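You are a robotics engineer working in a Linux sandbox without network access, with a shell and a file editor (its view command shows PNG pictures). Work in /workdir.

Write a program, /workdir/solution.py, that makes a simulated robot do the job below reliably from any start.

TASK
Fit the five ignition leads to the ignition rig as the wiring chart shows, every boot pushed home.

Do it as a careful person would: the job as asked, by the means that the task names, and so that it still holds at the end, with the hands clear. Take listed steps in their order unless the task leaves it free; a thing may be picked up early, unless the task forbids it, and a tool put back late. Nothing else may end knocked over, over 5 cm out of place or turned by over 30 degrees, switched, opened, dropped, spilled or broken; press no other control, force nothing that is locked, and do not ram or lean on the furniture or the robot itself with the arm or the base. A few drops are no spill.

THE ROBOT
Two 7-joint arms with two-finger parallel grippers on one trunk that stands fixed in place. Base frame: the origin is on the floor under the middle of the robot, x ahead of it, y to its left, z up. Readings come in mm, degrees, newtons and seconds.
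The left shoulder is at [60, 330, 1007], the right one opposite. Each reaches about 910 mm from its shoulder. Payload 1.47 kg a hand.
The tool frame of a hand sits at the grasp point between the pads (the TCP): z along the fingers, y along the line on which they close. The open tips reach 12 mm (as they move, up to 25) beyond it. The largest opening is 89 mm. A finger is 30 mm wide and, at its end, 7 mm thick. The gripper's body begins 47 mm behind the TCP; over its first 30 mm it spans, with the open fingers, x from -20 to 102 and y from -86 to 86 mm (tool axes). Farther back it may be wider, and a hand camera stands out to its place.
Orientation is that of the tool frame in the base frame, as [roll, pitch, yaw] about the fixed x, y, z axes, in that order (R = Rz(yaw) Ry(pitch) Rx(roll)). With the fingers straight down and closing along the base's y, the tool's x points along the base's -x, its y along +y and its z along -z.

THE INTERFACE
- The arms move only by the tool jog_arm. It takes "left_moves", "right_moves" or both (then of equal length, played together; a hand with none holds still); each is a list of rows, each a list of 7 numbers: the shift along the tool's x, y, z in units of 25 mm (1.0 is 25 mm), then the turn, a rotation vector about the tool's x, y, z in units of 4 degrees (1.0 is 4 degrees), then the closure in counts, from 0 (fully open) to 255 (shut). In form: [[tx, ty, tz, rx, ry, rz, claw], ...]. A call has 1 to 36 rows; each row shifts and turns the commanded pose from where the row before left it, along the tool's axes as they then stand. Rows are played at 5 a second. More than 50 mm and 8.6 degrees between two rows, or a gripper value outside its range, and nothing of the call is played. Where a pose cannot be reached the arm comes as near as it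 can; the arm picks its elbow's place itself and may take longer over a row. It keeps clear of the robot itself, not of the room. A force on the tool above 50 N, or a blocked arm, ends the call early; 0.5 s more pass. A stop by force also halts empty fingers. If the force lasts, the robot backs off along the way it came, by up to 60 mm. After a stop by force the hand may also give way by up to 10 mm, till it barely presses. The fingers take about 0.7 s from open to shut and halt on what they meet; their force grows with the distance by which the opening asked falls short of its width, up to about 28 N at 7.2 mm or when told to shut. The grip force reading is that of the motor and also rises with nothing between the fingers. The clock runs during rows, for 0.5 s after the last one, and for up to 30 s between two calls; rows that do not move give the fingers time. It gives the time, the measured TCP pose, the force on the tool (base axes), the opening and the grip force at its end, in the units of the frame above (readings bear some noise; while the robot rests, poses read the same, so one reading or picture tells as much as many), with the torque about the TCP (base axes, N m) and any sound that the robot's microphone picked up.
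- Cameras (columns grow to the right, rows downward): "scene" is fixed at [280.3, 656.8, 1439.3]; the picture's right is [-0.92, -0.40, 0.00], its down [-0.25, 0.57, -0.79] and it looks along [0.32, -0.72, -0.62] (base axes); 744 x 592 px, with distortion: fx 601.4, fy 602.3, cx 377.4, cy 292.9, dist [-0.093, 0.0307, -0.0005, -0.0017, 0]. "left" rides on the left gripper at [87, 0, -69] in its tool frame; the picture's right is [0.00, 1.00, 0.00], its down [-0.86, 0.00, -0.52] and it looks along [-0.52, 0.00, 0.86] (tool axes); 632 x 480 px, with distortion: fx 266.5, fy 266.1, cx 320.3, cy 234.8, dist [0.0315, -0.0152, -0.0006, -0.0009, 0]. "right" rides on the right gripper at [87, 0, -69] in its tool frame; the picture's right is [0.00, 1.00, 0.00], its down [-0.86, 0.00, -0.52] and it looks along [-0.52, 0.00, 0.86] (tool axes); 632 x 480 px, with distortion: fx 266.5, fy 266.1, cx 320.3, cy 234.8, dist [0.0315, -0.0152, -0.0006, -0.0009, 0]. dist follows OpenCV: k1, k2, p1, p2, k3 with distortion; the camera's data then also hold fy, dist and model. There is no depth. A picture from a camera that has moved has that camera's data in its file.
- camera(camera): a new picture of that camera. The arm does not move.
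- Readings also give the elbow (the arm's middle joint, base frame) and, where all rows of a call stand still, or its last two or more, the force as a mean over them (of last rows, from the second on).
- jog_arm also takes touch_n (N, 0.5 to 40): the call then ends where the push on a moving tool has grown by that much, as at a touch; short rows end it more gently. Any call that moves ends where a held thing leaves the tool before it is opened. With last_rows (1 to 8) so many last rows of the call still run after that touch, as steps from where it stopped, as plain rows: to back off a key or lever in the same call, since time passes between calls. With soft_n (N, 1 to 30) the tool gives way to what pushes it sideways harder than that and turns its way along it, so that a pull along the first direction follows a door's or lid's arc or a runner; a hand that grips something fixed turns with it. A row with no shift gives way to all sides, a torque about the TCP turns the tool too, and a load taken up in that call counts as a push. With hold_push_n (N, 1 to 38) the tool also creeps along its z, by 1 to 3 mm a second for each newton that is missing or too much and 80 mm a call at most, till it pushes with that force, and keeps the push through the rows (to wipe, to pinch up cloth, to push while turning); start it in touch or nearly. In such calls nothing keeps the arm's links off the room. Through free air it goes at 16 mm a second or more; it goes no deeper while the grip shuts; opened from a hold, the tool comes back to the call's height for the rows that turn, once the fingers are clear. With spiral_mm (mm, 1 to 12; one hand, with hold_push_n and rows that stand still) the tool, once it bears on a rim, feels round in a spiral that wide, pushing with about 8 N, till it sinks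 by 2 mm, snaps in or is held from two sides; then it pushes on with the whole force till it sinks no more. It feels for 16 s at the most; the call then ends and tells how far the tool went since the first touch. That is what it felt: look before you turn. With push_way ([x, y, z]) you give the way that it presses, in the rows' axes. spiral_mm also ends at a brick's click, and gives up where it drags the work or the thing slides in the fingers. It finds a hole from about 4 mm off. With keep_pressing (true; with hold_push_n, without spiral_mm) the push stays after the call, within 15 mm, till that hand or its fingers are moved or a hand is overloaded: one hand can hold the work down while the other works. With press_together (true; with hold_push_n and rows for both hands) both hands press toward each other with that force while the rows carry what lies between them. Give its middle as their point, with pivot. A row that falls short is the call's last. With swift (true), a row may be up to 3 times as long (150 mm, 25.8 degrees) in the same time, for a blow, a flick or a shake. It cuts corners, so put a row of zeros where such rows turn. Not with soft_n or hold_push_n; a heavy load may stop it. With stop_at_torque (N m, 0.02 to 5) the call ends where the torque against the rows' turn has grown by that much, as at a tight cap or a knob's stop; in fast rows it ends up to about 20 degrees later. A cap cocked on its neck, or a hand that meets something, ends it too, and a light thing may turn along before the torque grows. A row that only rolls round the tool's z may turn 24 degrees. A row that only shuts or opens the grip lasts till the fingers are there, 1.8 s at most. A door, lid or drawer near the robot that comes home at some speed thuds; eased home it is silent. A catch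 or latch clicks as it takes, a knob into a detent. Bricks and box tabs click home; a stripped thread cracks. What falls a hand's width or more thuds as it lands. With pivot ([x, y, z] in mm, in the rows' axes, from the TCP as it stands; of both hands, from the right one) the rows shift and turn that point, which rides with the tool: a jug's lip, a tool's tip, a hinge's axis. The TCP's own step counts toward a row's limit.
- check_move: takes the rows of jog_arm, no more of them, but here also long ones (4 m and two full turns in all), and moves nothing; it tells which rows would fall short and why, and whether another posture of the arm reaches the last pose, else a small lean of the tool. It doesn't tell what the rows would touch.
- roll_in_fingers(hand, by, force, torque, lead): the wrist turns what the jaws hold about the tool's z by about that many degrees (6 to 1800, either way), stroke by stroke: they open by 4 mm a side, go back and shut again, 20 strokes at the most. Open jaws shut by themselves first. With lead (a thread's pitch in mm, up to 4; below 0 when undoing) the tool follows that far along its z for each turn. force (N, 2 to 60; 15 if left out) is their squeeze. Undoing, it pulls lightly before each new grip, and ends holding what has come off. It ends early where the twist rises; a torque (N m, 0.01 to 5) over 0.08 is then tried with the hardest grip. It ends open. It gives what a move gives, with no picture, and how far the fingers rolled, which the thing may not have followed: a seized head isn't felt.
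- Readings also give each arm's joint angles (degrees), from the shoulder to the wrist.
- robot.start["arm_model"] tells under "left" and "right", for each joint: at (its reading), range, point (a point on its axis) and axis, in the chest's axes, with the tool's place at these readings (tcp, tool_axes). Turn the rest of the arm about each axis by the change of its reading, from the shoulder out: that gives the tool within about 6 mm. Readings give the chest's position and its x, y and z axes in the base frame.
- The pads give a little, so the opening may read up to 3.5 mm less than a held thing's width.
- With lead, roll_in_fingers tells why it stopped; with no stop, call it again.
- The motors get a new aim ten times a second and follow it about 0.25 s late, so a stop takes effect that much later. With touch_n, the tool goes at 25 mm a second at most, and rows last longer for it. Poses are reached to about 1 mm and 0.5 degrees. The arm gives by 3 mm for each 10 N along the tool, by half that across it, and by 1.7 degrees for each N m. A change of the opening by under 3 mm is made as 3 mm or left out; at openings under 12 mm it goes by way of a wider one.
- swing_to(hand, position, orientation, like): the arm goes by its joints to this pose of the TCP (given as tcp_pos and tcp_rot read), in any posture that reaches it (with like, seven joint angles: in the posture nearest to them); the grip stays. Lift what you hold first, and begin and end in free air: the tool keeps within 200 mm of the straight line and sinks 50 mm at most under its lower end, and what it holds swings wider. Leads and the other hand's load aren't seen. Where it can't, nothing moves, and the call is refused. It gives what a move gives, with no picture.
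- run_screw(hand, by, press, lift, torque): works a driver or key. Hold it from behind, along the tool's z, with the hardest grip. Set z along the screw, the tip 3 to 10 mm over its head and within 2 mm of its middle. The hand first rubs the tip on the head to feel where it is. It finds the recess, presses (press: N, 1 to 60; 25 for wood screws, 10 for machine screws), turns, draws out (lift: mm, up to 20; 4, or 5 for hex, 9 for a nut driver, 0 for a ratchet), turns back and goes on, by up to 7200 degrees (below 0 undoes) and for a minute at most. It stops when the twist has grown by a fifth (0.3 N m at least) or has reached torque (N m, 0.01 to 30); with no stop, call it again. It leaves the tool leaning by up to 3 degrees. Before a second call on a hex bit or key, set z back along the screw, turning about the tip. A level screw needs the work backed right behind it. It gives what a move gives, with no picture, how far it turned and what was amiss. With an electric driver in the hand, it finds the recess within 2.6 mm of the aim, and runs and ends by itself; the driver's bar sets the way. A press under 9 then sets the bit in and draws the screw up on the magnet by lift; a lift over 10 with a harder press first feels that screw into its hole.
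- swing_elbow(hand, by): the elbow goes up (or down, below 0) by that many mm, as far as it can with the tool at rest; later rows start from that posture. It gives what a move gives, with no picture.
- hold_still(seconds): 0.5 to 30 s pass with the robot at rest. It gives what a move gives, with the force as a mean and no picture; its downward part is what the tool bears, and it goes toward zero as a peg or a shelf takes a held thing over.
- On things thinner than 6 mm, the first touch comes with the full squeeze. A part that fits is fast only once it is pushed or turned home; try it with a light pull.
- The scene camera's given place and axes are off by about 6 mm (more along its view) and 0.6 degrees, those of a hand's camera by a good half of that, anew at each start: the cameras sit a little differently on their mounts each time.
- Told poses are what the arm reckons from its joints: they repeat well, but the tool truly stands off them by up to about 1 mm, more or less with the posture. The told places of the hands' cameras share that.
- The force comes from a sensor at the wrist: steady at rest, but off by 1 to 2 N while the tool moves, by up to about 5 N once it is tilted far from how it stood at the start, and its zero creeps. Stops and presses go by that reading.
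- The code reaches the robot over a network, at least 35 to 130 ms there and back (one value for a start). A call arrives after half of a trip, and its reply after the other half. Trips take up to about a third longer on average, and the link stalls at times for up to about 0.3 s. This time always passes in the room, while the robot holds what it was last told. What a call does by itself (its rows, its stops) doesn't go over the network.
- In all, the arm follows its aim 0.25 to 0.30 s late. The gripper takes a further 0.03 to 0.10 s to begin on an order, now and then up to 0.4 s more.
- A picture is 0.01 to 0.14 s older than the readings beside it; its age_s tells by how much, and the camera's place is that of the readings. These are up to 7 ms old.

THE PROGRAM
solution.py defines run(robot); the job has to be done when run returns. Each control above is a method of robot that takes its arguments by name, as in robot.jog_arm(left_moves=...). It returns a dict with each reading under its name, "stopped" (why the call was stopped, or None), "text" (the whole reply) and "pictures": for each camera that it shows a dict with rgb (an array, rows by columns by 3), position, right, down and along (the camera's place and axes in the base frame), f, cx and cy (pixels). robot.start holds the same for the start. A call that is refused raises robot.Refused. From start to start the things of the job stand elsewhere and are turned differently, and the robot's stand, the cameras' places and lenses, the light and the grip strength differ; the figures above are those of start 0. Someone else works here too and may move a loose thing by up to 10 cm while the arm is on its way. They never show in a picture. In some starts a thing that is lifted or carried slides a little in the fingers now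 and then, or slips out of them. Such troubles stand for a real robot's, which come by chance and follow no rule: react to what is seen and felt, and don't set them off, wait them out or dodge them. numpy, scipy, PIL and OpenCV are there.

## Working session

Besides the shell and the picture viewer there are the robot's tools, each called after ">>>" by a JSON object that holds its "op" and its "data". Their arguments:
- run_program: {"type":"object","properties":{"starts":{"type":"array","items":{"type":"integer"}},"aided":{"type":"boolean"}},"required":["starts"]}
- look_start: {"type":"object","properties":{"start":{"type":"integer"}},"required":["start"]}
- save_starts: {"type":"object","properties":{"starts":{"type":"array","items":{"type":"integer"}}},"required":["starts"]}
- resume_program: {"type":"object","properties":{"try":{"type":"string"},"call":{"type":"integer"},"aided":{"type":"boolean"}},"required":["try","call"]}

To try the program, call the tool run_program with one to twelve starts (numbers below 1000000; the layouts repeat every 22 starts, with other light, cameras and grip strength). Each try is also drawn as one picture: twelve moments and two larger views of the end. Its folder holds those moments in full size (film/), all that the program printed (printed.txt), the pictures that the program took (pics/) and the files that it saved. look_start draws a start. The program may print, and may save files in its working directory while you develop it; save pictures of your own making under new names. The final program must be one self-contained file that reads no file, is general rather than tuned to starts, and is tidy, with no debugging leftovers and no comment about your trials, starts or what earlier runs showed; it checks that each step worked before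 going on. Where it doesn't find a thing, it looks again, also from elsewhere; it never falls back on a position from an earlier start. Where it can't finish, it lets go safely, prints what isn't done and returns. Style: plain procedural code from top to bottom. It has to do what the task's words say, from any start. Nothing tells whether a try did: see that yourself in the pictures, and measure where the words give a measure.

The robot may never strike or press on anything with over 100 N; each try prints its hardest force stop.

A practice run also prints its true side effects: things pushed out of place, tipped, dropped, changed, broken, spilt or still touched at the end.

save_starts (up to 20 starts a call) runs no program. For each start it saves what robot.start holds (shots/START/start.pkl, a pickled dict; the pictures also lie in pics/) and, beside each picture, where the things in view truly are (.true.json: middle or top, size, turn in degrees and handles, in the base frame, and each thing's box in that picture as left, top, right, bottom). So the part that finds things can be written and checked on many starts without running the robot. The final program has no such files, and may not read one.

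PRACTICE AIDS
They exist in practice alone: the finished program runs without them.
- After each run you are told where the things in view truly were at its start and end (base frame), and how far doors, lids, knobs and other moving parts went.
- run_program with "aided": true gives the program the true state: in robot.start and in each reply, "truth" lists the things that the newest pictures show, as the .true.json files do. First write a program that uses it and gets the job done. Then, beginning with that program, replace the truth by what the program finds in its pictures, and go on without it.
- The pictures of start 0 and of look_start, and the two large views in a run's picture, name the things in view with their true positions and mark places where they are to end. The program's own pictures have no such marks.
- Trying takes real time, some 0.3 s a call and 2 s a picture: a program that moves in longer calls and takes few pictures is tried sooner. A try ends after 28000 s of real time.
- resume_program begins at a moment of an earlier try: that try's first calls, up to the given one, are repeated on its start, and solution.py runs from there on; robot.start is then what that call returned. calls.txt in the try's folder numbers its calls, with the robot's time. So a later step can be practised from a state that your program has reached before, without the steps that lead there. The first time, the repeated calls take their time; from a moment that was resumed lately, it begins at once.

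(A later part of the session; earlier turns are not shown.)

```bash
cd /workdir; cat runs/036_start150/log.txt | head -150; ls runs/036_start150; diff -r src src_v8
```

```text
  #1 620.2 withdraw L [-124.4  441.4  191. ] [ 8.3 -7.8 -0.1] F [ 0.1  0.3 -0.6] w 88.4 J [ -22   -2   21  114    2   76 -172]  
  #2 621.0 withdraw R [-123.6 -240.7  191.3] [-8.  -8.1  0. ] F [0.  0.8 0.6] w 88.4 J [ -84   40  100  110  -36   88 -146]  
  #3 624.8 swing R [-124.1 -240.5  190.8] [-8.  -7.8 -0.1] F [0.1 0.3 0.9] w 88.4 J [  22   -1  -25  113    0   76 -176]  
  #4 627.0 survey L [-125.1  220.5  191. ] [ 7.8 -8.2  0.3] F [ 0.1  0.5 -0.6] w 88.4 J [  -5   10   33  102   -1   77 -144]  
  #5 pic 1 left ['survey', 'next_step']
  #6 629.2 survey L [-124.1  441.6  189.1] [ 7.9 -8.4 -0.2] F [ 0.2  0.3 -0.4] w 88.4 J [ -20   -1   19  113    2   76 -173]  
  #7 pic 2 left ['survey', 'next_step']
  #8 631.5 survey R [-124.8  -20.9  190.7] [-8.  -7.8 -0.1] F [-0.2  0.4  0.4] w 88.4 J [  33    6  -11  105    5   76 -152]  
  #9 pic 3 right ['survey', 'next_step']
  #10 634.0 survey R [-124.5 -240.8  190.4] [-8.  -7.8 -0.1] F [0.  0.7 0.3] w 88.4 J [  19   -1  -22  113    0   76 -176]  
  #11 pic 4 right ['survey', 'next_step']
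   OUT {'D': np.float64(1.0), '4': np.float64(0.75), '3': np.float64(1.0), 'C': np.float64(0.5), 'A': np.float64(1.0), 'B': np.float64(0.5), '2': np.float64(0.25), '1': np.float64(0.5)}
STEP blue middle coil 0 t 634.0
   LEAD blue bur 0.0 ('r', [-48.0, -82.0], -84)
   SHIFT 15.7 right blue 3.5 [-72.  106.  -55.7] -> [-82.8  62.3 -59.2] -105 -31
  #12 640.6 hover R [-71.4 106.1  26.7] [-84.8   0.4   0.2] F [0.1 0.4 0.9] w 88.4 J [ 44  32 -12  99   8  50 -67]  
  #13 pic 5 right ['hover', 'aim_at_cable']
   GRASP right 3.5 along 0.0 turn 0.0 lean 0.0 roll 0.0 depth 2.3
  #14 642.4 close_on R [-69.2 105.9  -4.7] [-89.1  -0.4  -0. ] F [-0.1  0.8  0.5] w 14.0 J [ 43  35 -11  99   9  47 -64]  
  #15 645.5 close_on R [-69.2 106.  -31.8] [-89.1  -0.   -0.3] F [-0.2  0.5  1.1] w 14.0 J [ 42  38 -11  99  10  44 -64] row 12 (right hand): the force on the tool changed by as much as was asked; the 
  #16 646.3 close_on R [-69.2 105.8 -30.6] [-89.1  -0.   -0.3] F [-0.2  0.6  0.6] w 14.0 J [ 42  38 -11  99  10  44 -64]  
  #17 647.4 set_opening R [-69.2 105.8 -30.6] [-89.1  -0.   -0.3] F [-0.4  0.7  0.6] w 6.0 J [ 42  38 -11  99  10  44 -64]  
  #18 649.4 carry_to R [-69.2 106.1  -7.1] [-89.1  -0.   -0.2] F [0.1 0.7 0.2] w 6.0 J [ 43  35 -11  99   9  47 -64]  
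  #19 652.3 carry_to R [-81.9  64.5  -6. ] [-104.3   -0.     0.3] F [2.7 5.  0.4] w 6.0 J [ 44  30 -14 108  10  43 -52]  
  #20 653.1 carry_to R [-83.4  62.3  -6.3] [-104.3   -0.     0.3] F [2.6 6.  0.7] w 6.0 J [ 44  30 -14 109  10  43 -52]  
  #21 654.9 lay_down R [-85.3  61.7 -21.3] [-104.5    0.3    0.2] F [-1.7  3.1  1.6] w 6.0 J [ 43  31 -14 109  10  41 -52] row 6 (right hand): the force on the tool changed by as much as was asked; the  
  #22 655.9 set_opening R [-85.9  60.4 -21.3] [-104.5    0.2   -0.3] F [-2.8  3.3  1.6] w 9.1 J [ 43  31 -14 109  11  42 -53]  
  #23 656.6 withdraw L [-124.1  440.9  191.1] [ 7.9 -8.   0.2] F [ 0.2  0.3 -0.7] w 88.4 J [ -20   -1   20  113    1   76 -172]  
  #24 658.0 withdraw R [-86.7  60.1   4.1] [-104.6    0.2   -0.5] F [-3.7  2.8 -1. ] w 9.1 J [ 43  28 -14 109  10  45 -52]  
  #25 659.5 withdraw R [-84.9  59.9  60.4] [-104.5    0.    -0.5] F [ 0.5  3.5 -4.6] w 9.9 J [ 43  23 -14 107   8  52 -51]  
  #26 661.8 withdraw R [-102.9   44.2   57.7] [-87.1  -2.9  -2.8] F [-0.6  7.6 -5.2] w 76.7 J [ 38  19 -11 112   9  51 -71] row 5 (right hand): the force on the tool passed its limit at 70 N (the reading ['stops so far: 1, the hardest at 70 N']
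  #27 664.6 swing R [-124.7 -240.6  190.3] [-8.1 -8.  -0.1] F [0.3 0.7 0.4] w 78.0 J [  45   -1  -49  113    0   76 -175]  ['stops so far: 1, the hardest at 70 N']
  #28 666.8 survey L [-124.3  220.4  191.5] [ 7.8 -8.   0.2] F [ 0.1  0.4 -0.4] w 88.4 J [  -4   10   31  102   -1   76 -144]  ['stops so far: 1, the hardest at 70 N']
  #29 pic 6 left ['survey', 'next_step']
  #30 669.0 survey L [-124.9  441.4  189.3] [ 8.3 -7.8 -0.1] F [ 0.3  0.1 -0.6] w 88.4 J [ -18   -2   18  114    2   75 -172]  ['stops so far: 1, the hardest at 70 N']
  #31 pic 7 left ['survey', 'next_step']
  #32 671.2 survey R [-124.5  -20.8  190.9] [-8.3 -8.  -0.1] F [0.1 0.8 0.3] w 88.9 J [  54    7  -34  105    8   76 -154]  ['stops so far: 1, the hardest at 70 N']
  #33 pic 8 right ['survey', 'next_step']
  #34 673.6 survey R [-122.8 -240.3  190.6] [-7.7 -8.   0.1] F [0.1 1.  0.8] w 88.9 J [  76   -1  -79  112   -1   76 -175]  ['stops so far: 1, the hardest at 70 N']
  #35 pic 9 right ['survey', 'next_step']
   OUT {'D': np.float64(1.0), '3': np.float64(0.5), '4': np.float64(0.75), 'C': np.float64(0.75), 'A': np.float64(0.5), 'B': np.float64(0.75), '2': np.float64(0.25), '1': np.float64(-0.5)}
STEP blue middle coil 0 t 673.6
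   LEAD blue bur 0.0 ('l', [-64.0, 212.0], 78) ('r', [-58.0, -120.0], -78)
   SHIFT 2.9 right blue 8.0 [ -58.  -120.   -51.2] -> [-210.  -450.   -59.2] -104 66
  #36 680.1 aim_at_boot R [-12.8 -87.9  89.4] [-78.1  -7.9 -19.9] F [0.4 0.6 0.6] w 88.9 J [  42   53  -57   70   43  100 -111]  ['stops so far: 1, the hardest at 70 N']
  #37 pic 10 right ['aim_at_boot', 'pick']
  #38 683.5 hover R [ -71.2 -104.3   28.7] [-77.7  -0.    6.9] F [-0.2  0.9  0.5] w 88.9 J [  80   37  -71  124   51   47 -125]  ['stops so far: 1, the hardest at 70 N']
  #39 pic 11 right ['hover', 'aim_at_boot']
   GRASP right 8.0 along -18.0 turn 0.0 lean 0.0 roll 7.0 depth 4.6
  #40 685.8 close_on R [ -67.8 -104.9   -3.4] [-77.3  -0.3   7. ] F [-0.3  1.   0.6] w 22.9 J [  74   40  -64  123   55   43 -128]  ['stops so far: 1, the hardest at 70 N']
  #41 689.2 close_on R [ -64.1 -104.1  -30.4] [-77.3   0.1   7.2] F [-0.4  1.   0.7] w 22.9 J [  71   43  -60  122   60   41 -130] row 12 (right hand): the force on the tool changed by as much as was asked; the ['stops so far: 1, the hardest at 70 N']
  #42 690.0 close_on R [ -64.2 -104.4  -29.4] [-77.3   0.1   7.3] F [-0.4  0.8  0.3] w 22.9 J [  71   43  -60  122   59   42 -130]  ['stops so far: 1, the hardest at 70 N']
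  #43 691.1 set_opening R [ -64.2 -104.4  -29.4] [-77.3   0.2   7.3] F [-0.2  0.7  0.1] w 15.6 J [  71   43  -60  122   59   42 -130]  ['stops so far: 1, the hardest at 70 N']
  #44 696.9 carry_to R [ -64.4 -103.6   85.7] [-77.3   0.3   7.2] F [-0.5  0.3 -0.2] w 15.6 J [  85   34  -79  120   44   53 -120]  ['stops so far: 1, the hardest at 70 N']
  #45 704.6 carry_to R [-135.5 -261.    85.3] [-91.2   0.1   3.3] F [-0.1  1.1  0.1] w 15.6 J [  88   30  -98  134   39   53 -124]  ['stops so far: 1, the hardest at 70 N']
  #46 711.6 carry_to R [-198.1 -400.3   85.3] [-103.4   -0.2   -0.1] F [-0.3  1.1  0.5] w 15.1 J [  71   27 -102  136   33   55 -129]  ['stops so far: 1, the hardest at 70 N']
  #47 716.7 carry_to R [-206.2 -433.3  -10. ] [-103.8    0.3   -0.3] F [0.2 0.9 0.5] w 15.1 J [  39   26  -68  137   40   40 -137]  ['stops so far: 1, the hardest at 70 N']
  #48 718.5 lay_down R [-207.1 -433.   -29.1] [-103.8    0.3   -0.2] F [0.  0.8 0.6] w 15.1 J [  35   29  -64  137   44   38 -140]  ['stops so far: 1, the hardest at 70 N']
  #49 719.4 set_opening R [-207.1 -433.   -29.1] [-103.8    0.3   -0.2] F [0.1 0.8 0.7] w 20.0 J [  35   29  -64  137   44   38 -140]  ['stops so far: 1, the hardest at 70 N']
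  #50 720.2 withdraw L [-124.4  440.5  190.4] [ 8.3 -7.8 -0.1] F [-0.1  0.2 -0.5] w 88.4 J [ -18   -1   18  114    2   76 -172]  ['stops so far: 1, the hardest at 70 N']
  #51 721.5 withdraw R [-207.4 -432.6   -1. ] [-103.8    0.3   -0.2] F [0.4 0.8 0.6] w 20.0 J [  41   25  -71  138   38   40 -135]  ['stops so far: 1, the hardest at 70 N']
  #52 723.1 withdraw R [-207.4 -433.4   59.5] [-103.8    0.3   -0.2] F [0.1 0.7 0.6] w 20.0 J [  58   22  -92  136   30   49 -130]  ['stops so far: 1, the hardest at 70 N']
  #53 728.0 withdraw R [-122.7 -239.2  191. ] [-8.6 -8.  -0.1] F [0.4 0.8 0.7] w 88.9 J [ 134    0 -137  112    1   76 -175]  ['stops so far: 1, the hardest at 70 N']
  #54 731.2 swing R [-124.5 -240.3  191.1] [-8.1 -8.  -0.1] F [0.1 1.1 0.6] w 88.9 J [ 166    1 -170  113    1   76 -176]  ['stops so far: 1, the hardest at 70 N']
  #55 733.4 survey L [-123.8  220.6  191. ] [ 8.2 -7.9  0.1] F [ 0.1  0.4 -0.5] w 88.4 J [  -2   10   30  102    0   76 -144]  ['stops so far: 1, the hardest at 70 N']
  #56 pic 12 left ['survey', 'next_step']
  #57 735.6 survey L [-123.7  441.1  189.6] [ 7.8 -8.2 -0.1] F [ 0.   0.2 -0.5] w 88.4 J [ -16   -1   16  113    2   76 -173]  ['stops so far: 1, the hardest at 70 N']
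  #58 pic 13 left ['survey', 'next_step']
  #59 737.9 survey R [-124.7  -20.2  189.3] [-8.1 -7.9 -0.1] F [0.  0.9 0.4] w 88.9 J [ 151  -10 -125  105   -4   76 -145]  ['stops so far: 1, the hardest at 70 N']
  #60 pic 14 right ['survey', 'next_step']
  #61 741.7 survey R [-124.  -240.7  190.4] [-7.7 -8.  -0.1] F [0.3 0.8 0.3] w 88.9 J [  98  -44  -79  110  -39   90 -143]  ['stops so far: 1, the hardest at 70 N']
  #62 pic 15 right ['survey', 'next_step']
   OUT {'D': np.float64(0.75), '3': np.float64(0.75), '4': np.float64(1.0), 'C': np.float64(1.5), 'A': np.float64(1.5), 'B': np.float64(1.75), '2': np.float64(0.25), '1': np.float64(0.0)}
STEP blue middle coil 0 t 741.7
   LEAD blue bur 0.0 ('l', [-142.0, -120.0], 78) ('r', [-214.0, -452.0], -102)
  #63 748.8 aim_at_boot R [ -72.9 -112.    82.3] [-102.    -8.1  -25.9] F [0.4 0.5 0.4] w 88.9 J [ 139  -45 -119   93  -18   83  -52]  ['stops so far: 1, the hardest at 70 N']
  #64 pic 16 right ['aim_at_boot', 'pick']
  #65 752.0 hover R [-144.4 -129.6   27.6] [-102.3   -0.1   -0.4] F [0.1 1.1 0.6] w 88.9 J [ 118  -18 -106  136  -27   42  -47]  ['stops so far: 1, the hardest at 70 N']
  #66 753.4 withdraw R [-143.7 -129.3   55.7] [-102.3   -0.2   -0.3] F [0.2 1.3 0.5] w 88.9 J [108 -16 -96 135 -22  46 -50]  ['stops so far: 1, the hardest at 70 N']
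  #67 757.1 withdraw R [-123.5 -241.1  191.5] [-7.8 -8.  -0.3] F [0.  1.3 0.7] w 88.9 J [  97  -43  -79  110  -38   89 -144]  ['stops so far: 1, the hardest at 70 N']
  #68 758.9 swing R [-124.1 -240.1  191.1] [-8.  -8.   0.2] F [0.5 1.  0.8] w 88.9 J [  50   -1  -54  113    0   76 -176]  ['stops so far: 1, the hardest at 70 N']
  #69 762.8 hover R [-144.3 -131.1   26.3] [-101.9    0.2    0. ] F [0.1 0.9 0.7] w 88.9 J [ 52   7 -41 137   7  38 -72]  ['stops so far: 1, the hardest at 70 N']
  #70 pic 17 right ['hover', 'aim_at_boot']
   GRASP right 8.0 along -10.0 turn 180.0 lean 0.0 roll 0.0 depth 6.5
  #71 766.2 close_on R [-143.9 -127.5   -4.6] [-103.     0.2   -0.1] F [-0.1  0.8  0.4] w 22.9 J [ 50  12 -38 138  13  34 -75]  ['stops so far: 1, the hardest at 70 N']
  #72 769.5 close_on R [-143.8 -128.1  -32.1] [-103.1   -0.3    0.1] F [0.  0.9 0.5] w 22.9 J [ 47  17 -34 138  20  29 -80] row 12 (right hand): the force on the tool changed by as much as was asked; the ['stops so far: 1, the hardest at 70 N']
  #73 770.2 close_on R [-143.6 -128.1  -30.9] [-103.1   -0.3    0.1] F [0.1 0.9 0.5] w 22.9 J [ 47  17 -34 138  20  30 -80]  ['stops so far: 1, the hardest at 70 N']
  #74 771.3 set_opening R [-143.7 -128.   -31. ] [-103.1   -0.3    0.1] F [0.2 1.1 0.5] w 14.8 J [ 47  17 -34 138  20  30 -80]  ['stops so far: 1, the hardest at 70 N']
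  #75 776.3 fit_blue R [-143.9 -128.7   64. ] [-103.1   -0.3    0.1] F [0.  0.5 0. ] w 14.8 J [ 51   0 -39 135   1  44 -66]  ['stops so far: 1, the hardest at 70 N']
  #76 782.0 fit_blue R [-77.7 -34.4  64.7] [-108.    -0.1    0.2] F [0.3 1.1 0.6] w 14.8 J [ 54  19 -35 115  14  50 -61]  ['stops so far: 1, the hardest at 70 N']
  #77 785.2 fit_blue R [-84.4 -25.2  64.2] [179.8   0.2   0.2] F [0.1 0.6 0.3] w 14.8 J [ 65  22 -46 115  20  52   8]  ['stops so far: 1, the hardest at 70 N']
  #78 786.5 line_up R [-43.2  -0.3  64.5] [179.9  -0.   -0.2] F [0.2 0.9 0.1] w 14.8 J [ 59  30 -42 103  24  56   7]  ['stops so far: 1, the hardest at 70 N']
  #79 789.7 line_up R [-43.8  -0.6  19.5] [179.9  -0.4   0.1] F [0.  1.2 0.3] w 14.8 J [ 57  34 -39 105  27  50   5]  ['stops so far: 1, the hardest at 70 N']
  #80 pic 18 right ['line_up', 'insert']
   INHAND [ 0.   0.  -0.2] 0.0
  #81 791.6 insert R [-37.4   1.   19.3] [-180.    -0.    -0.2] F [-0.2  1.2  0.4] w 14.8 J [ 56  35 -39 103  27  51   4]  ['stops so far: 1, the hardest at 70 N']
  #82 794.0 feel_for_socket R [-29.6   0.8  19.2] [-180.    -0.    -0.2] F [-0.3  0.7  0.4] w 14.8 J [ 55  36 -38 101  28  52   4] row 9 (right hand): the force on the tool changed by as much as was asked; the  ['stops so far: 1, the hardest at 70 N']
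      push 2.7 [-0.1 -0.5  0. ]
  #83 794.7 push_home R [-27.8   0.1  19.9] [179.9   0.1  -0.2] F [-3.4  0.4  3.2] w 14.8 J [ 54  36 -38 101  28  52   4]  ['stops so far: 1, the hardest at 70 N']
      push 4.5 [-3.2 -0.8  2.8]
  #84 795.5 push_home R [-27.5   0.1  20. ] [-180.     0.3   -0.2] F [-5.   0.6  2.2] w 14.8 J [ 54  36 -38 100  28  53   4]  ['stops so far: 1, the hardest at 70 N']
      push 4.7 [-4.8 -0.6  1.8]
  #85 796.3 push_home R [-26.8   0.4  19.9] [-179.9    0.2    0.1] F [-7.6 -0.1  1.6] w 14.8 J [ 54  37 -38 100  27  53   4]  ['stops so far: 1, the hardest at 70 N']
      push 5.4 [-7.4 -1.3  1.2]
  #86 797.1 push_home R [-23.4   0.1  20.2] [-179.7   -0.3   -0.5] F [-3.2  2.1 -1.3] w 14.8 J [ 54  37 -38 100  28  52   4]  ['stops so far: 1, the hardest at 70 N']
      push 9.0 [-3.   0.9 -1.7]
  #87 797.8 push_home R [-22.5   0.2  20.4] [179.9   0.5   0. ] F [-6.4  1.2 -0.2] w 14.8 J [ 53  37 -38  99  28  54   4]  ['stops so far: 1, the hardest at 70 N']
      push 9.6 [-6.2  0.  -0.6]
  #88 798.6 push_home R [-22.3   0.1  20.3] [-179.9    0.2    0.2] F [-10.9   1.4   1. ] w 14.8 J [ 53  37 -38  99  27  54   4]  ['stops so far: 1, the hardest at 70 N']
      push 9.9 [-10.7   0.2   0.6]
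  #89 799.3 push_home R [-21.7   0.3  20.2] [179.8   0.1  -0.5] F [-14.2   0.4   2. ] w 14.8 J [ 53  37 -37  99  28  53   4]  ['stops so far: 1, the hardest at 70 N']
      push 10.6 [-14.   -0.8   1.6]
  #90 800.0 push_home R [-21.3   0.3  20.3] [179.9   0.2  -0.3] F [-16.    0.1   0.8] w 14.8 J [ 53  37 -37  99  28  54   4]  ['stops so far: 1, the hardest at 70 N']
      push 10.9 [-15.8  -1.1   0.4]
  #91 800.8 push_home R [-20.9  -0.   20.4] [-179.8   -0.    -0.2] F [-20.    0.4   2.4] w 14.8 J [ 53  37 -37  99  28  53   4]  ['stops so far: 1, the hardest at 70 N']
      push 11.4 [-19.8  -0.8   2. ]
  #92 801.6 push_home R [-20.5  -0.   20.5] [-179.7    0.4   -0.1] F [-22.2   0.5   1.1] w 14.8 J [ 53  38 -37  98  28  54   4]  ['stops so far: 1, the hardest at 70 N']
      push 11.7 [-22.   -0.7   0.7]
  #93 802.3 push_home R [-20.1   0.3  20.6] [-179.9    0.6   -0.2] F [-24.5  -0.    0.8] w 14.8 J [ 52  38 -37  98  28  54   4]  ['stops so far: 1, the hardest at 70 N']
      push 12.0 [-24.3  -1.2   0.4]
  #94 803.0 push_home R [-16.4   0.1  20.2] [179.9  -0.2  -0.2] F [-18.6   1.9  -3.2] w 14.8 J [ 52  38 -37  98  28  53   4]  ['heard: snap', 'stops so far: 1, the hardest at 70 N']
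      push 16.0 [-18.4   0.7  -3.6]
  #95 803.8 push_home R [-17.    0.4  19.6] [179.7  -1.6  -0.4] F [-2.9  1.9  0.4] w 14.8 J [ 53  37 -37 100  28  51   4]  ['stops so far: 1, the hardest at 70 N']
      unloaded [-2.7  0.7  0. ]
   INSERT middle 0.0 0.0 [2.8 0.4 0.3] [-2.9  1.9  0.4]
  #96 805.0 set_opening R [-15.6   0.2  20.3] [179.8  -2.1  -0.2] F [1.3 3.  1.5] w 19.2 J [ 54  37 -38 100  28  50   4]  ['stops so far: 1, the hardest at 70 N']
  #97 806.3 withdraw R [-17.3  -0.8  47.7] [179.7  -2.1  -0.1] F [0.  1.2 0.6] w 19.5 J [ 55  34 -39 100  25  53   6]  ['stops so far: 1, the hardest at 70 N']
  #98 812.2 withdraw R [-125.3 -240.4  189.9] [-8.2 -8.   0.2] F [0.3 1.  0.2] w 88.4 J [  30   -1  -33  113    0   76 -176]  ['stops so far: 1, the hardest at 70 N']
  #99 813.0 withdraw L [-123.8  440.9  190.6] [ 7.8 -8.2  0. ] F [-0.2  0.5 -0.6] w 88.4 J [ -16   -1   16  113    1   76 -173]  ['stops so far: 1, the hardest at 70 N']
  #100 813.7 withdraw R [-124.2 -240.4  190.2] [-7.9 -7.7 -0. ] F [0.1 0.9 0.2] w 88.4 J [  30   -1  -33  113    0   76 -176]  ['stops so far: 1, the hardest at 70 N']
  #101 815.9 survey L [-124.1  220.6  190.5] [ 8.3 -7.9 -0.2] F [-0.2  0.6 -0.5] w 88.4 J [  -1    9   28  102    0   76 -144]  ['stops so far: 1, the hardest at 70 N']
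  #102 pic 19 left ['survey', 'next_step']
  #103 818.1 survey L [-123.7  441.1  190.9] [ 7.9 -8.1  0.1] F [-0.2  0.3 -0.6] w 88.4 J [ -15   -1   15  113    1   76 -172]  ['stops so far: 1, the hardest at 70 N']
  #104 pic 20 left ['survey', 'next_step']
  #105 820.5 survey R [-123.8  -20.7  191.4] [-8.  -7.7  0.1] F [0.1 0.6 0.3] w 88.4 J [  40    6  -19  105    6   76 -153]  ['stops so far: 1, the hardest at 70 N']
  #106 pic 21 right ['survey', 'next_step']
  #107 822.9 survey R [-125.3 -241.1  190.6] [-8.1 -8.   0. ] F [0.3 0.9 0.4] w 88.4 J [  26   -1  -29  113    0   76 -176]  ['stops so far: 1, the hardest at 70 N']
  #108 pic 22 right ['survey', 'next_step']
   OUT {'middle': np.float64(-0.25), 'D': np.float64(0.25), '3': np.float64(0.75), '4': np.float64(0.5), 'C': np.float64(0.75), 'A': np.float64(0.5), 'B': np.float64(1.0), '2': np.float64(0.0), '1': np.float64(-0.5)}
STEP blue middle coil 1 t 822.9
   LEAD blue bur 0.0 ('r', [-244.0, -198.0], -108)
   EDGE 0.0 [-290.  -420.   -59.2] -116.0
  #109 829.9 aim_at_boot R [-174.7 -198.2   82.8] [-107.9   -7.9  -25.7] F [0.8 0.9 0.5] w 88.4 J [ 22  10 -29 120  18  76 -86]  ['stops so far: 1, the hardest at 70 N']
  #110 pic 23 right ['aim_at_boot', 'pick']
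  #111 833.0 hover R [-241.3 -187.7   27.6] [-108.2   -0.2   -0.1] F [0.1 0.9 0.2] w 88.4 J [ 24 -15 -21 158  -8  36 -61]  ['stops so far: 1, the hardest at 70 N']
  #112 pic 24 right ['hover', 'aim_at_boot']
   GRASP right 8.0 along -10.0 turn 0.0 lean 0.0 roll 0.0 depth 6.5
  #113 836.5 close_on R [-244.8 -202.2   -2.1] [-112.7  -18.3    0. ] F [0.3 0.7 0.1] w 23.7 J [ 38 -15 -45 164  19  22 -92]  ['stops so far: 1, the hardest at 70 N']
  #114 839.4 close_on R [-240.7 -194.4  -27.6] [-112.7  -18.3    0. ] F [0.4 1.1 0.2] w 23.7 J [  54   -6  -55  162   40   19 -107]  ['stops so far: 1, the hardest at 70 N']
  #115 840.6 set_opening R [-241.  -194.2  -28.5] [-112.7  -18.3    0. ] F [0.3 1.  0.4] w 15.1 J [  54   -6  -55  162   41   19 -107]  ['stops so far: 1, the hardest at 70 N']
calls.txt
film
film.png
log.txt
pics
printed.txt
snap001.pkl
snap002.pkl
snap003.pkl
snap004.pkl
snap005.pkl
snap006.pkl
snap007.pkl
snap008.pkl
snap009.pkl
snap010.pkl
snap011.pkl
snap012.pkl
snap013.pkl
snap014.pkl
snap015.pkl
snap016.pkl
snap017.pkl
snap018.pkl
snap019.pkl
snap020.pkl
snap021.pkl
snap022.pkl
snap023.pkl
snap024.pkl
snap025.pkl
snap026.pkl
snap027.pkl
snap028.pkl
snap029.pkl
snap030.pkl
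solution.py
diff -r src/a_head.py src_v8/a_head.py
44d43
< OPEN_BENCH = np.array([-160.0, -250.0, BENCH])
diff -r src/h_plan.py src_v8/h_plan.py
149,152c149
<     """Grasps on the boot at one end of a lead and on its cable, each with how far behind that boot it lies.
< 
<     The blue lead is not held on the left of the loops, as it would wind round them on its way to the right.
<     """
---
>     """Grasps on the boot at one end of a lead and on its cable, each with how far behind that boot it lies."""
162c159
<         if grasp and not (lead.colour == "blue" and job.seated and part.centre[1] > 0.0):
---
>         if grasp:
227,246d223
<     return best
< 
< 
< def feeding_shift(job):
<     """A short shift that works the blue lead out from under the loops, holding its cable in a gap between them."""
<     blue, headings = blurred(job.shares[..., BLUE], 2.0), np.arange(-160.0, -19.0, 5.0)
<     room = cv2.distanceTransform((job.shares[..., RED] < 0.5).astype(np.uint8), cv2.DIST_L2, 3)
<     places, best = grid(MAP_X, MAP_Y, [BENCH])[::2, ::2][blue[::2, ::2] > 0.8], SimpleNamespace(cost=np.inf)
<     places = places[(under_loops(places, job.seated) > 0.0) & (places[:, 0] < 0.0)]
<     for place in places:
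<         seen = patch_mean(blue, place, headings, np.arange(-16.0, 17.0, 2.0), [0.0])
<         piece = piece_of_cable("blue", place, headings[seen.argmax()])
<         cost = 22.0 - min(room[cells_of(place - 6.0 * LEFT)], 50.0) / 6.0 - 3.0 * seen.max()
<         cost += 10.0 * failures_at(job, piece)
<         grasp = cost < best.cost and best_grasp(job, "left" if place[1] > 150.0 else "right", piece, job.heights)
<         if grasp:
<             way = heading_of(OPEN_BENCH - place)
<             turn = np.clip(wrap(way - heading_of(places[places[:, 1].argmin()] - 30.0 * LEFT - place)), -25.0, 25.0)
<             best = SimpleNamespace(cost=cost, grasp=grasp, place=place + 45.0 * direction(way),
<                                    heading=piece.heading + turn, height=BENCH + 28.0)
diff -r src/i_hands.py src_v8/i_hands.py
46c46
<     """Look closely at a piece of cable and choose the grasp anew. Loops that hang over it are judged from high above."""
---
>     """Look closely at a piece of cable and choose the grasp anew."""
53,54c53
<     heights = job.heights if under_loops(piece.centre, job.seated) > 0.0 else height_map(job, shares, [])
<     return best_grasp(job, grasp.hand, piece, heights) if seen.max() > 0.6 else None
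---
>     return best_grasp(job, grasp.hand, piece, height_map(job, shares, [])) if seen.max() > 0.6 else None
diff -r src/j_run.py src_v8/j_run.py
19,33c19,21
<     """The sides on which these loops would keep a hand from a lead's boot.
< 
<     The blue lead is drawn out by its right end, so only that counts. That end must also leave the nook beside the coil,
<     as soon as no other lead lies on it and at the latest before tower D is taken.
<     """
<     if lead.colour == "red":
<         return {side for side, boot in lead.ends.items() if under_loops(boot.centre, loops) > 0.0}
<     deepest = 60.0 if lead.buried > 0.5 and "D" not in loops else -55.0
<     return {"right"} if under_loops(lead.path[-1], RED_SOCKETS) > deepest else set()
< 
< 
< def blue_shift(job, leads):
<     """The best way to bring the blue lead, whole or in the parts that are seen of it, to the right of the red loops."""
<     shifts = [best_shift_of(job, lead, {"left"}, RED_SOCKETS) for lead in leads] + [feeding_shift(job)]
<     return min(shifts, key=lambda shift: shift.cost)
---
>     """The sides on which a lead's boot lies under these loops. The blue lead's left end may, as it can be drawn out."""
>     return {side for side, boot in lead.ends.items()
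>             if under_loops(boot.centre, loops) > 0.0 and (lead.colour, side) != ("blue", "left")}
36c24
< def clearing_shift(job, lead, loops):
---
> def clearing_shift(job, lead, bad_sides, loops):
38,39c26,27
<         return blue_shift(job, [lead])
<     return best_shift_of(job, lead, covered_sides(lead, loops), loops)
---
>         return best_shift_of(job, lead, {"left"}, RED_SOCKETS)
>     return best_shift_of(job, lead, bad_sides, loops)
62c50,51
<     covered = [(lead, clearing_shift(job, lead, loops)) for lead in leads if covered_sides(lead, loops)]
---
>     covered = [(lead, clearing_shift(job, lead, covered_sides(lead, loops), loops))
>                for lead in leads if covered_sides(lead, loops)]
68c57
<                 shift = clearing_shift(job, lead, loops)
---
>                 shift = clearing_shift(job, lead, {"left"}, loops)
79c68
<             shifts += [clearing_shift(job, other, loops) for other in leads if other.colour == "blue"
---
>             shifts += [clearing_shift(job, other, {"left"}, loops) for other in leads if other.colour == "blue"
101c90
<         if grasp and under_loops(grasp.part.centre, job.seated) < (10.0 if job.shifts < 3 else 60.0):
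---
>         if grasp and under_loops(grasp.part.centre, job.seated) < (10.0 if job.shifts < 3 else np.inf):
103,106c92,95
<     shift = blue_shift(job, leads)
<     if shift.cost == np.inf:
<         raise Setback("the blue lead cannot be taken")
<     return shift_lead(job, shift)
---
>         shift = clearing_shift(job, lead, {"left"}, job.seated)
>         if shift.cost < np.inf:
>             return shift_lead(job, shift)
>     raise Setback("the blue lead cannot be taken")
```

```bash
cd /workdir; cat src/a_head.py src/b_geom.py src/f_move.py src/g_setup.py
```

```text
"""Fit the five ignition leads to the ignition rig as its wiring chart shows.

Lengths are in mm and angles in degrees. A pose is a pair (place, axes). Unless said otherwise, all is in the
rig's frame: its origin is the mouth of the distributor's middle tower, x points into the rig, y left and z up.
"""
import contextlib
import itertools
from collections import Counter
from types import SimpleNamespace

import cv2
import numpy as np
from scipy.optimize import least_squares, linear_sum_assignment, minimize
from scipy.spatial.transform import Rotation

AHEAD, LEFT, UP = np.eye(3)

# The robot.
HANDS = ("left", "right")
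SIDE = {"left": 1.0, "right": -1.0}
OTHER = {"left": "right", "right": "left"}
CAMERA_MOUNT = np.array([87.0, 0.0, -69.0])
CAMERA_AXIS = np.array([-0.518, 0.0, 0.855])
FULL_OPENING = 88.8
FINGER_LENGTH, RIB_START = 25.0, 11.0
SHOULDER = np.array([60.0, 330.0, 1007.0])
EASY_JOINTS = [0.0, 15.0, 0.0, 100.0, 0.0, 80.0, -165.0]
WRIST_BEHIND, WRIST_OFFSET, WRIST_REACH = 247.0, 76.0, 649.0

# The middle of the region in which the rig is looked for, in the base frame.
SEARCH_MIDDLE = np.array([640.0, -65.0, 798.0])

# The rig: where the sockets lie along its front, and how far the bench is below them.
SOCKETS = {"1": 325.0, "2": 265.0, "3": 205.0, "4": 145.0, "A": 60.0, "B": 30.0,
           "middle": 0.0, "C": -30.0, "D": -60.0, "coil": -140.0}
RED_SOCKETS = set("1234ABCD")
CAP_CENTRE = np.array([54.0, 0.0, 20.0])
BENCH = -59.2
CHART_CENTRE, CHART_LEAN = np.array([260.0, 100.0, 75.0]), 22.0
RIG_BOXES = [([0, -180, -60], [140, 385, -52]), ([0, 115, -60], [140, 355, 26]), ([20, 115, -60], [140, 355, 54]),
             ([0, -72, -60], [140, 72, 28]), ([0, -170, -60], [140, -110, 31])]
CARRY_HEIGHT = 45.0
FRONT_EDGE = -290.0
OPEN_BENCH = np.array([-160.0, -250.0, BENCH])

# How far to the left of a socket's middle and above it a boot is aimed, in turn, until it goes in.
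AIMS = [(0.0, 0.0), (0.0, 1.8), (0.0, -1.8), (1.6, 0.9), (-1.6, 0.9), (1.6, -0.9), (-1.6, -0.9),
        (0.0, 3.8), (0.0, -3.8)]

# The leads: the radii of a boot and its terminal, how much too high it is best aimed, and where its parts lie along it.
LONG = SimpleNamespace(radius=9.0, terminal=4.8, sag=0.8, tip=33.0, front=13.5, rear=-29.0, tail=-41.5, grip=-11.0)
SHORT = SimpleNamespace(radius=8.0, terminal=3.4, sag=0.0, tip=22.5, front=10.0, rear=-19.0, tail=-31.0, grip=-10.0)
CABLE = SimpleNamespace(radius=3.5, grip=0.0)
CABLE_LENGTH = {"red": 470.0, "blue": 279.0}
SPAN = {"red": 538.0, "blue": 337.0}
LANDINGS = {"red": (310.0, -85.0), "blue": (-115.0, -455.0)}

# Colours, against the bench's grey: hue, its tolerance and the least saturation.
COLOURS = {"brown": (35.0, 17.0, 0.28), "brass": (85.0, 27.0, 0.3),
           "red": (3.0, 15.0, 0.5), "blue": (222.0, 25.0, 0.35)}
BROWN, BRASS, RED, BLUE = range(4)
CHANNEL, SHINE, GLOSS = {"red": RED, "blue": BLUE}, {"red": 4, "blue": 6}, {"red": 5, "blue": 7}

# The map of the bench has cells of 1 mm.
MAP_X, MAP_Y = np.arange(-310.0, 110.0), np.arange(-540.0, 600.0)
MAP_HEIGHT = BENCH + 7.0
PATH_STEP = 4.0

# When to give up: after so many steps in all, or so many setbacks in a row.
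MOST_STEPS, MOST_SETBACKS = 50, 12


class Setback(Exception):
    """A step did not work, but another try may."""


class Stuck(Exception):
    """The job cannot be carried on."""


# ---------------------------------------------------------------- geometry

def length(v):
    return np.linalg.norm(v, axis=-1)


def unit(v):
    return v / np.maximum(length(v), 1e-9)[..., None]


def wrap(angle):
    return (angle + 180.0) % 360.0 - 180.0


def ramp(value, low, high):
    return np.clip((value - low) / (high - low), 0.0, 1.0)


def grid(xs, ys, zs):
    return np.stack(np.meshgrid(xs, ys, zs, indexing="ij"), -1).squeeze()


def direction(heading, pitch=0.0):
    h, p = np.broadcast_arrays(np.radians(heading), np.radians(pitch))
    return np.stack([np.cos(h) * np.cos(p), np.sin(h) * np.cos(p), np.sin(p)], -1)


def heading_of(v):
    return np.degrees(np.arctan2(v[..., 1], v[..., 0]))


def turn_about_z(angle):
    return Rotation.from_euler("z", angle, degrees=True).as_matrix()


def tool_axes(heading, lean=0.0, roll=0.0):
    """Fingers down with the camera behind them, leaned forward and rolled to the right about the heading."""
    return Rotation.from_euler("ZXY", [heading, roll, -lean], degrees=True).as_matrix() @ np.diag([-1.0, 1.0, -1.0])


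def tool_angles(hand, axes):
    """Heading, lean and roll of these axes, with the heading in the range that this hand's wrist can turn through."""
    heading, roll, lean = Rotation.from_matrix(axes @ np.diag([-1.0, 1.0, -1.0])).as_euler("ZXY", degrees=True)
    return np.array([160.0 * SIDE[hand] + wrap(heading - 160.0 * SIDE[hand]), -lean, roll])


def angle_between(axes, other):
    return float(np.degrees(Rotation.from_matrix(axes.T @ other).magnitude()))


def compose(frame, pose):
    """A pose that is given in a frame, as seen from outside that frame."""
    return frame[0] + frame[1] @ pose[0], frame[1] @ pose[1]


def relative(frame, pose):
    """A pose as seen from a frame."""
    return frame[1].T @ (pose[0] - frame[0]), frame[1].T @ pose[1]


def shifted(pose, shift):
    return pose[0] + shift, pose[1]


def mouth(socket):
    return SOCKETS[socket] * LEFT


# ---------------------------------------------------------------- pictures

def view_of(picture, error, rig):
    """A picture with its camera's pose in the rig's frame, corrected by the camera's mounting error."""
    told = np.asarray(picture["position"]), np.stack([picture["right"], picture["down"], picture["along"]], 1)
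    place, axes = relative(rig, compose(told, (error[:3], Rotation.from_rotvec(error[3:], degrees=True).as_matrix())))
    return SimpleNamespace(rgb=picture["rgb"], place=place, axes=axes, focal=np.array([picture["f"], picture["fy"]]),
                           centre=np.array([picture["cx"], picture["cy"]]), dist=np.asarray(picture["dist"], float))


def project(view, points):
    """Pixels of points; those behind or far beside the camera land outside the picture."""
    q = (points - view.place) @ view.axes
    depth = np.maximum(q[..., 2], 1.0)
    x, y = np.clip(q[..., 0] / depth, -1.6, 1.6), np.clip(q[..., 1] / depth, -1.3, 1.3)
    k1, k2, p1, p2, _ = view.dist
    r2 = x * x + y * y
    gain = 1 + k1 * r2 + k2 * r2 * r2
    u = x * gain + 2 * p1 * x * y + p2 * (r2 + 2 * x * x)
    v = y * gain + p1 * (r2 + 2 * y * y) + 2 * p2 * x * y
    return np.stack([u, v], -1) * view.focal + view.centre


def in_picture(view, points, margin=0.0):
    pixels = project(view, points)
    return np.all((pixels >= margin) & (pixels <= np.array(view.rgb.shape[1::-1]) - 1 - margin), -1)


def sample(image, pixels):
    """Values of an image at a two-dimensional array of pixels."""
    return cv2.remap(image, pixels.astype(np.float32), None, cv2.INTER_LINEAR)


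def blurred(image, sigma):
    return cv2.GaussianBlur(image.astype(np.float32), (0, 0), sigma)


def bench_colour(view):
    """The colour of the bench's grey top in this picture."""
    points = grid(np.arange(-270.0, 0.0, 4.0), np.arange(-460.0, 520.0, 4.0), [BENCH])
    colours = sample(view.rgb, project(view, points)).reshape(-1, 3).astype(np.float32)
    colours = colours[colours.min(1) > np.maximum(40.0, 0.7 * colours.max(1))]
    return np.median(colours, 0) if len(colours) > 30 else np.full(3, 160.0, np.float32)


def colour_shares(rgb, grey):
    """How far each pixel shows each of the COLOURS, and the shine and whitish gloss on a cable, from 0 to 1."""
    red, green, blue = np.moveaxis(np.log(blurred(rgb, 0.6) / grey + 0.03), -1, 0)
    hue, saturation = np.degrees(np.arctan2(green - blue, red - green)), np.hypot(green - blue, red - green)
    shares = [ramp(tolerance - np.abs(wrap(hue - middle)), -4.0, 4.0) * ramp(saturation, least - 0.15, least + 0.15)
              for middle, tolerance, least in COLOURS.values()]
    for own, cable in ((1.0 * rgb[..., 0], shares[RED]), (1.0 * rgb[..., 2], shares[BLUE])):
        for lit in (own * ramp(cable, 0.3, 0.8), (own + rgb[..., 1]) * ramp(blurred(cable, 0.8), 0.75, 0.95)):
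            shares.append(ramp(lit / np.maximum(cv2.dilate(lit, np.ones((9, 9))), 40.0), 0.7, 0.97))
    return np.dstack(shares).astype(np.float32)


# ---------------------------------------------------------------- moving the arms

def pose_of(job, hand):
    rotation = Rotation.from_euler("xyz", job.reading[hand + "_tcp_rot"], degrees=True)
    return relative(job.rig, (np.array(job.reading[hand + "_tcp_pos"], float), rotation.as_matrix()))


def force_on(job, hand):
    return job.rig[1].T @ np.array(job.reading[hand + "_contact_force"], float)


def rows_along(track, opening):
    """Rows that lead along a track, each point of which is a place followed by heading, lean and roll."""
    poses = [(point[:3], tool_axes(*point[3:])) for point in track]
    steps = [relative(pose, following) for pose, following in zip(poses, poses[1:])]
    return [[*(shift / 25.0).tolist(), *(Rotation.from_matrix(turn).as_rotvec(degrees=True) / 4.0).tolist(),
             255.0 * (1.0 - opening / FULL_OPENING)] for shift, turn in steps]


def play(job, rows, **options):
    """Play rows for one hand or both. True if nothing stopped them; a Setback if a hand lost what it held."""
    for first in range(0, max(map(len, rows.values())), 36):
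        job.reading = job.robot.jog_arm(**{hand + "_moves": rows[hand][first:first + 36] for hand in rows}, **options)
        trace(job, rows, options)  #DEV
        job.snaps += "snap" in job.reading["text"]
        lost = [hand for hand, grasp in job.held.items() if job.reading[hand + "_width"] < 0.8 * grasp.part.kind.radius]
        for hand in lost:
            del job.held[hand]
        if lost:
            raise Setback(f"the lead slipped out of the {lost[0]} hand")
        if job.reading["stopped"]:
            return False
    return True


def try_move(job, goals, step=45.0, rest=0, **options):
    """Move hands together, each straight to its goal. True if they got there."""
    ways = {hand: np.array([np.r_[place, tool_angles(hand, axes)] for place, axes in (pose_of(job, hand), goal)])
            for hand, goal in goals.items()}
    count = max(max(length((end - start)[:3]) / step, length((end - start)[3:]) / 7.0) for start, end in ways.values())
    weights = np.r_[0.4, np.ones(int(np.ceil(count))), 0.4] if count > 1 else np.ones(1)
    shares = np.r_[0.0, np.cumsum(weights) / weights.sum(), np.ones(rest)]
    rows = {hand: rows_along(start + np.outer(shares, end - start), job.opening[hand])
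            for hand, (start, end) in ways.items()}
    return play(job, rows, **options) and all(
        length(pose_of(job, hand)[0] - place) < 8.0 and angle_between(pose_of(job, hand)[1], axes) < 4.0
        for hand, (place, axes) in goals.items())


def move(job, goals, **options):
    if not try_move(job, goals, **options):
        raise Setback(job.reading["stopped"] or "an arm fell short of its goal")


def nudge(job, hand, shift, **options):
    return try_move(job, {hand: shifted(pose_of(job, hand), shift)}, **options)


def set_opening(job, hand, opening):
    job.opening[hand] = opening
    nudge(job, hand, np.zeros(3), rest=1)


def swing(job, hand, pose):
    """Bring an empty hand that is in free air to a pose, with its arm's joints far from their ends."""
    place, axes = compose(job.rig, pose)
    try:
        job.reading = job.robot.swing_to(hand=hand, position=place.tolist(), like=EASY_JOINTS,
                                         orientation=Rotation.from_matrix(axes).as_euler("xyz", degrees=True).tolist())
        trace(job, [hand], {})  #DEV
    except job.robot.Refused as refusal:  #DEV
        log('REFUSED', refusal); try_move(job, {hand: pose})  #DEV
    except job.robot.Refused:
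        try_move(job, {hand: pose})


def withdraw(job, hand):
    """Draw an empty hand back along its fingers, lift it over the rig and take it to its resting pose."""
    if pose_of(job, hand)[0][2] < 50.0:
        nudge(job, hand, -28.0 * pose_of(job, hand)[1][:, 2], step=15.0)
    if pose_of(job, hand)[0][2] < 45.0:
        nudge(job, hand, (60.0 - pose_of(job, hand)[0][2]) * UP, step=25.0)
    job.opening[hand] = FULL_OPENING
    arrived = try_move(job, {hand: resting_pose(hand)})
    joints = job.reading[hand + "_joint angles"]
    if not arrived or abs(joints[2]) > 45.0 or joints[6] > 0.0:
        swing(job, hand, resting_pose(hand))


def look(job, hand):
    view = view_of(take_picture(job, hand), job.camera_error[hand], job.rig)
    view.shares = colour_shares(view.rgb, bench_colour(view))
    return view


def take_picture(job, hand):
    return keep(job, hand, job.robot.camera(camera=hand))  #DEV
    return job.robot.camera(camera=hand)["pictures"][hand]


def pose_looking_at(target, axes, distance):
    """The tool pose whose camera has the target in the middle of its picture."""
    return target - axes @ (CAMERA_MOUNT + distance * CAMERA_AXIS), axes


def pose_over(hand, x, y):
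    """The tool pose whose camera looks down on the bench from high over this spot."""
    axes = tool_axes(8.0 * SIDE[hand], -8.0)
    return np.array([x, y, 271.0]) - axes @ CAMERA_MOUNT, axes


def resting_pose(hand):
    return pose_over(hand, -200.0, 100.0 + 330.0 * SIDE[hand])


# ---------------------------------------------------------------- getting to know the place

def find_rig(job):
    """Find the distributor from above and make sure of it by the rings of its towers."""
    for hand in HANDS:
        swing(job, hand, shifted(resting_pose(hand), 40.0 * UP))
    for x, y in ((-120.0, -5.0), (-80.0, -185.0), (-80.0, 145.0), (0.0, -35.0), (-200.0, -35.0)):
        try_move(job, {"right": (np.array([x, y, 232.0]), tool_axes(0.0, 20.0))}, rest=1)
        origin = find_cap(look(job, "right"))
        if origin is None:
            continue
        try_move(job, {"right": pose_looking_at(origin + mouth("C"), tool_axes(0.0, 22.0), 205.0)}, rest=2)
        picture = take_picture(job, "right")
        rings, rig = find_rings(picture, job.camera_error["right"], compose(job.rig, (origin, np.eye(3))),
                                np.arange(-20.0, 21.0, 2.5), np.arange(-9.0, 10.0, 3.0))
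        log('guess', origin, rig[0], list(rings))  #DEV
        if len(rings) >= 4:
            job.rig = rig
            return [("right", picture, rings)]
    raise Stuck("the ignition rig was not found")


def calibrate(job, sightings):
    """Look at the sockets from several sides with each hand; this places the rig and the cameras exactly."""
    for hand, along in (("right", -30.0), ("left", 235.0)):
        side, good = SIDE[hand], 0
        for heading, lean, roll, distance in ((0, 12, 25, 195), (0, 38, 0, 150), (25, 25, 0, 165), (0, 12, -22, 200),
                                              (0, 8, 0, 185), (12, 30, 15, 180), (0, 25, -12, 180), (0, 20, 0, 175)):
            axes = tool_axes(side * heading, lean, side * roll)
            try_move(job, {hand: pose_looking_at(along * LEFT, axes, distance)}, rest=2)
            picture = take_picture(job, hand)
            rings, _ = find_rings(picture, job.camera_error[hand], job.rig, np.arange(-12.0, 13.0, 2.0))
            if len(rings) >= 3:
                sightings.append((hand, picture, rings))
                good += 1
                miss = adjust(job, sightings)
                log(hand, list(rings), round(miss, 2), job.rig[0].round(1), job.camera_error[hand].round(2))  #DEV
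                if good >= 5 and miss < 0.6:
                    break
        withdraw(job, hand)
        if good < 3:
            raise Stuck(f"the {hand} hand's camera does not see the rig's sockets")


def read_chart(job):
    """The pairs (tower, cylinder) that the red leads are to join."""
    for x, y, z, lean in ((40, 110, 200, 45), (10, 20, 200, 50), (10, 160, 220, 45),
                          (-40, 80, 180, 55), (60, 60, 230, 35)):
        try_move(job, {"right": (np.array([x, y, z], float), tool_axes(0.0, lean))}, rest=1)
        wiring = wiring_in(look(job, "right"))
        if wiring:
            return wiring
    raise Stuck("the wiring chart could not be read")


def survey(job):
    """Pictures of the whole bench, taken with both hands; after a setback, from somewhat different places."""
    views, (ahead, left) = [], ((0.0, 0.0), (0.0, 0.0), (25.0, -40.0), (-20.0, 35.0))[job.setbacks % 4]
    for hand in HANDS:
        withdraw(job, hand)
    for hand in HANDS:
        for y in (110.0, 330.0):
            try_move(job, {hand: pose_over(hand, ahead - 200.0, left + 100.0 + y * SIDE[hand])}, rest=1)
            views.append(look(job, hand))
    return views
```

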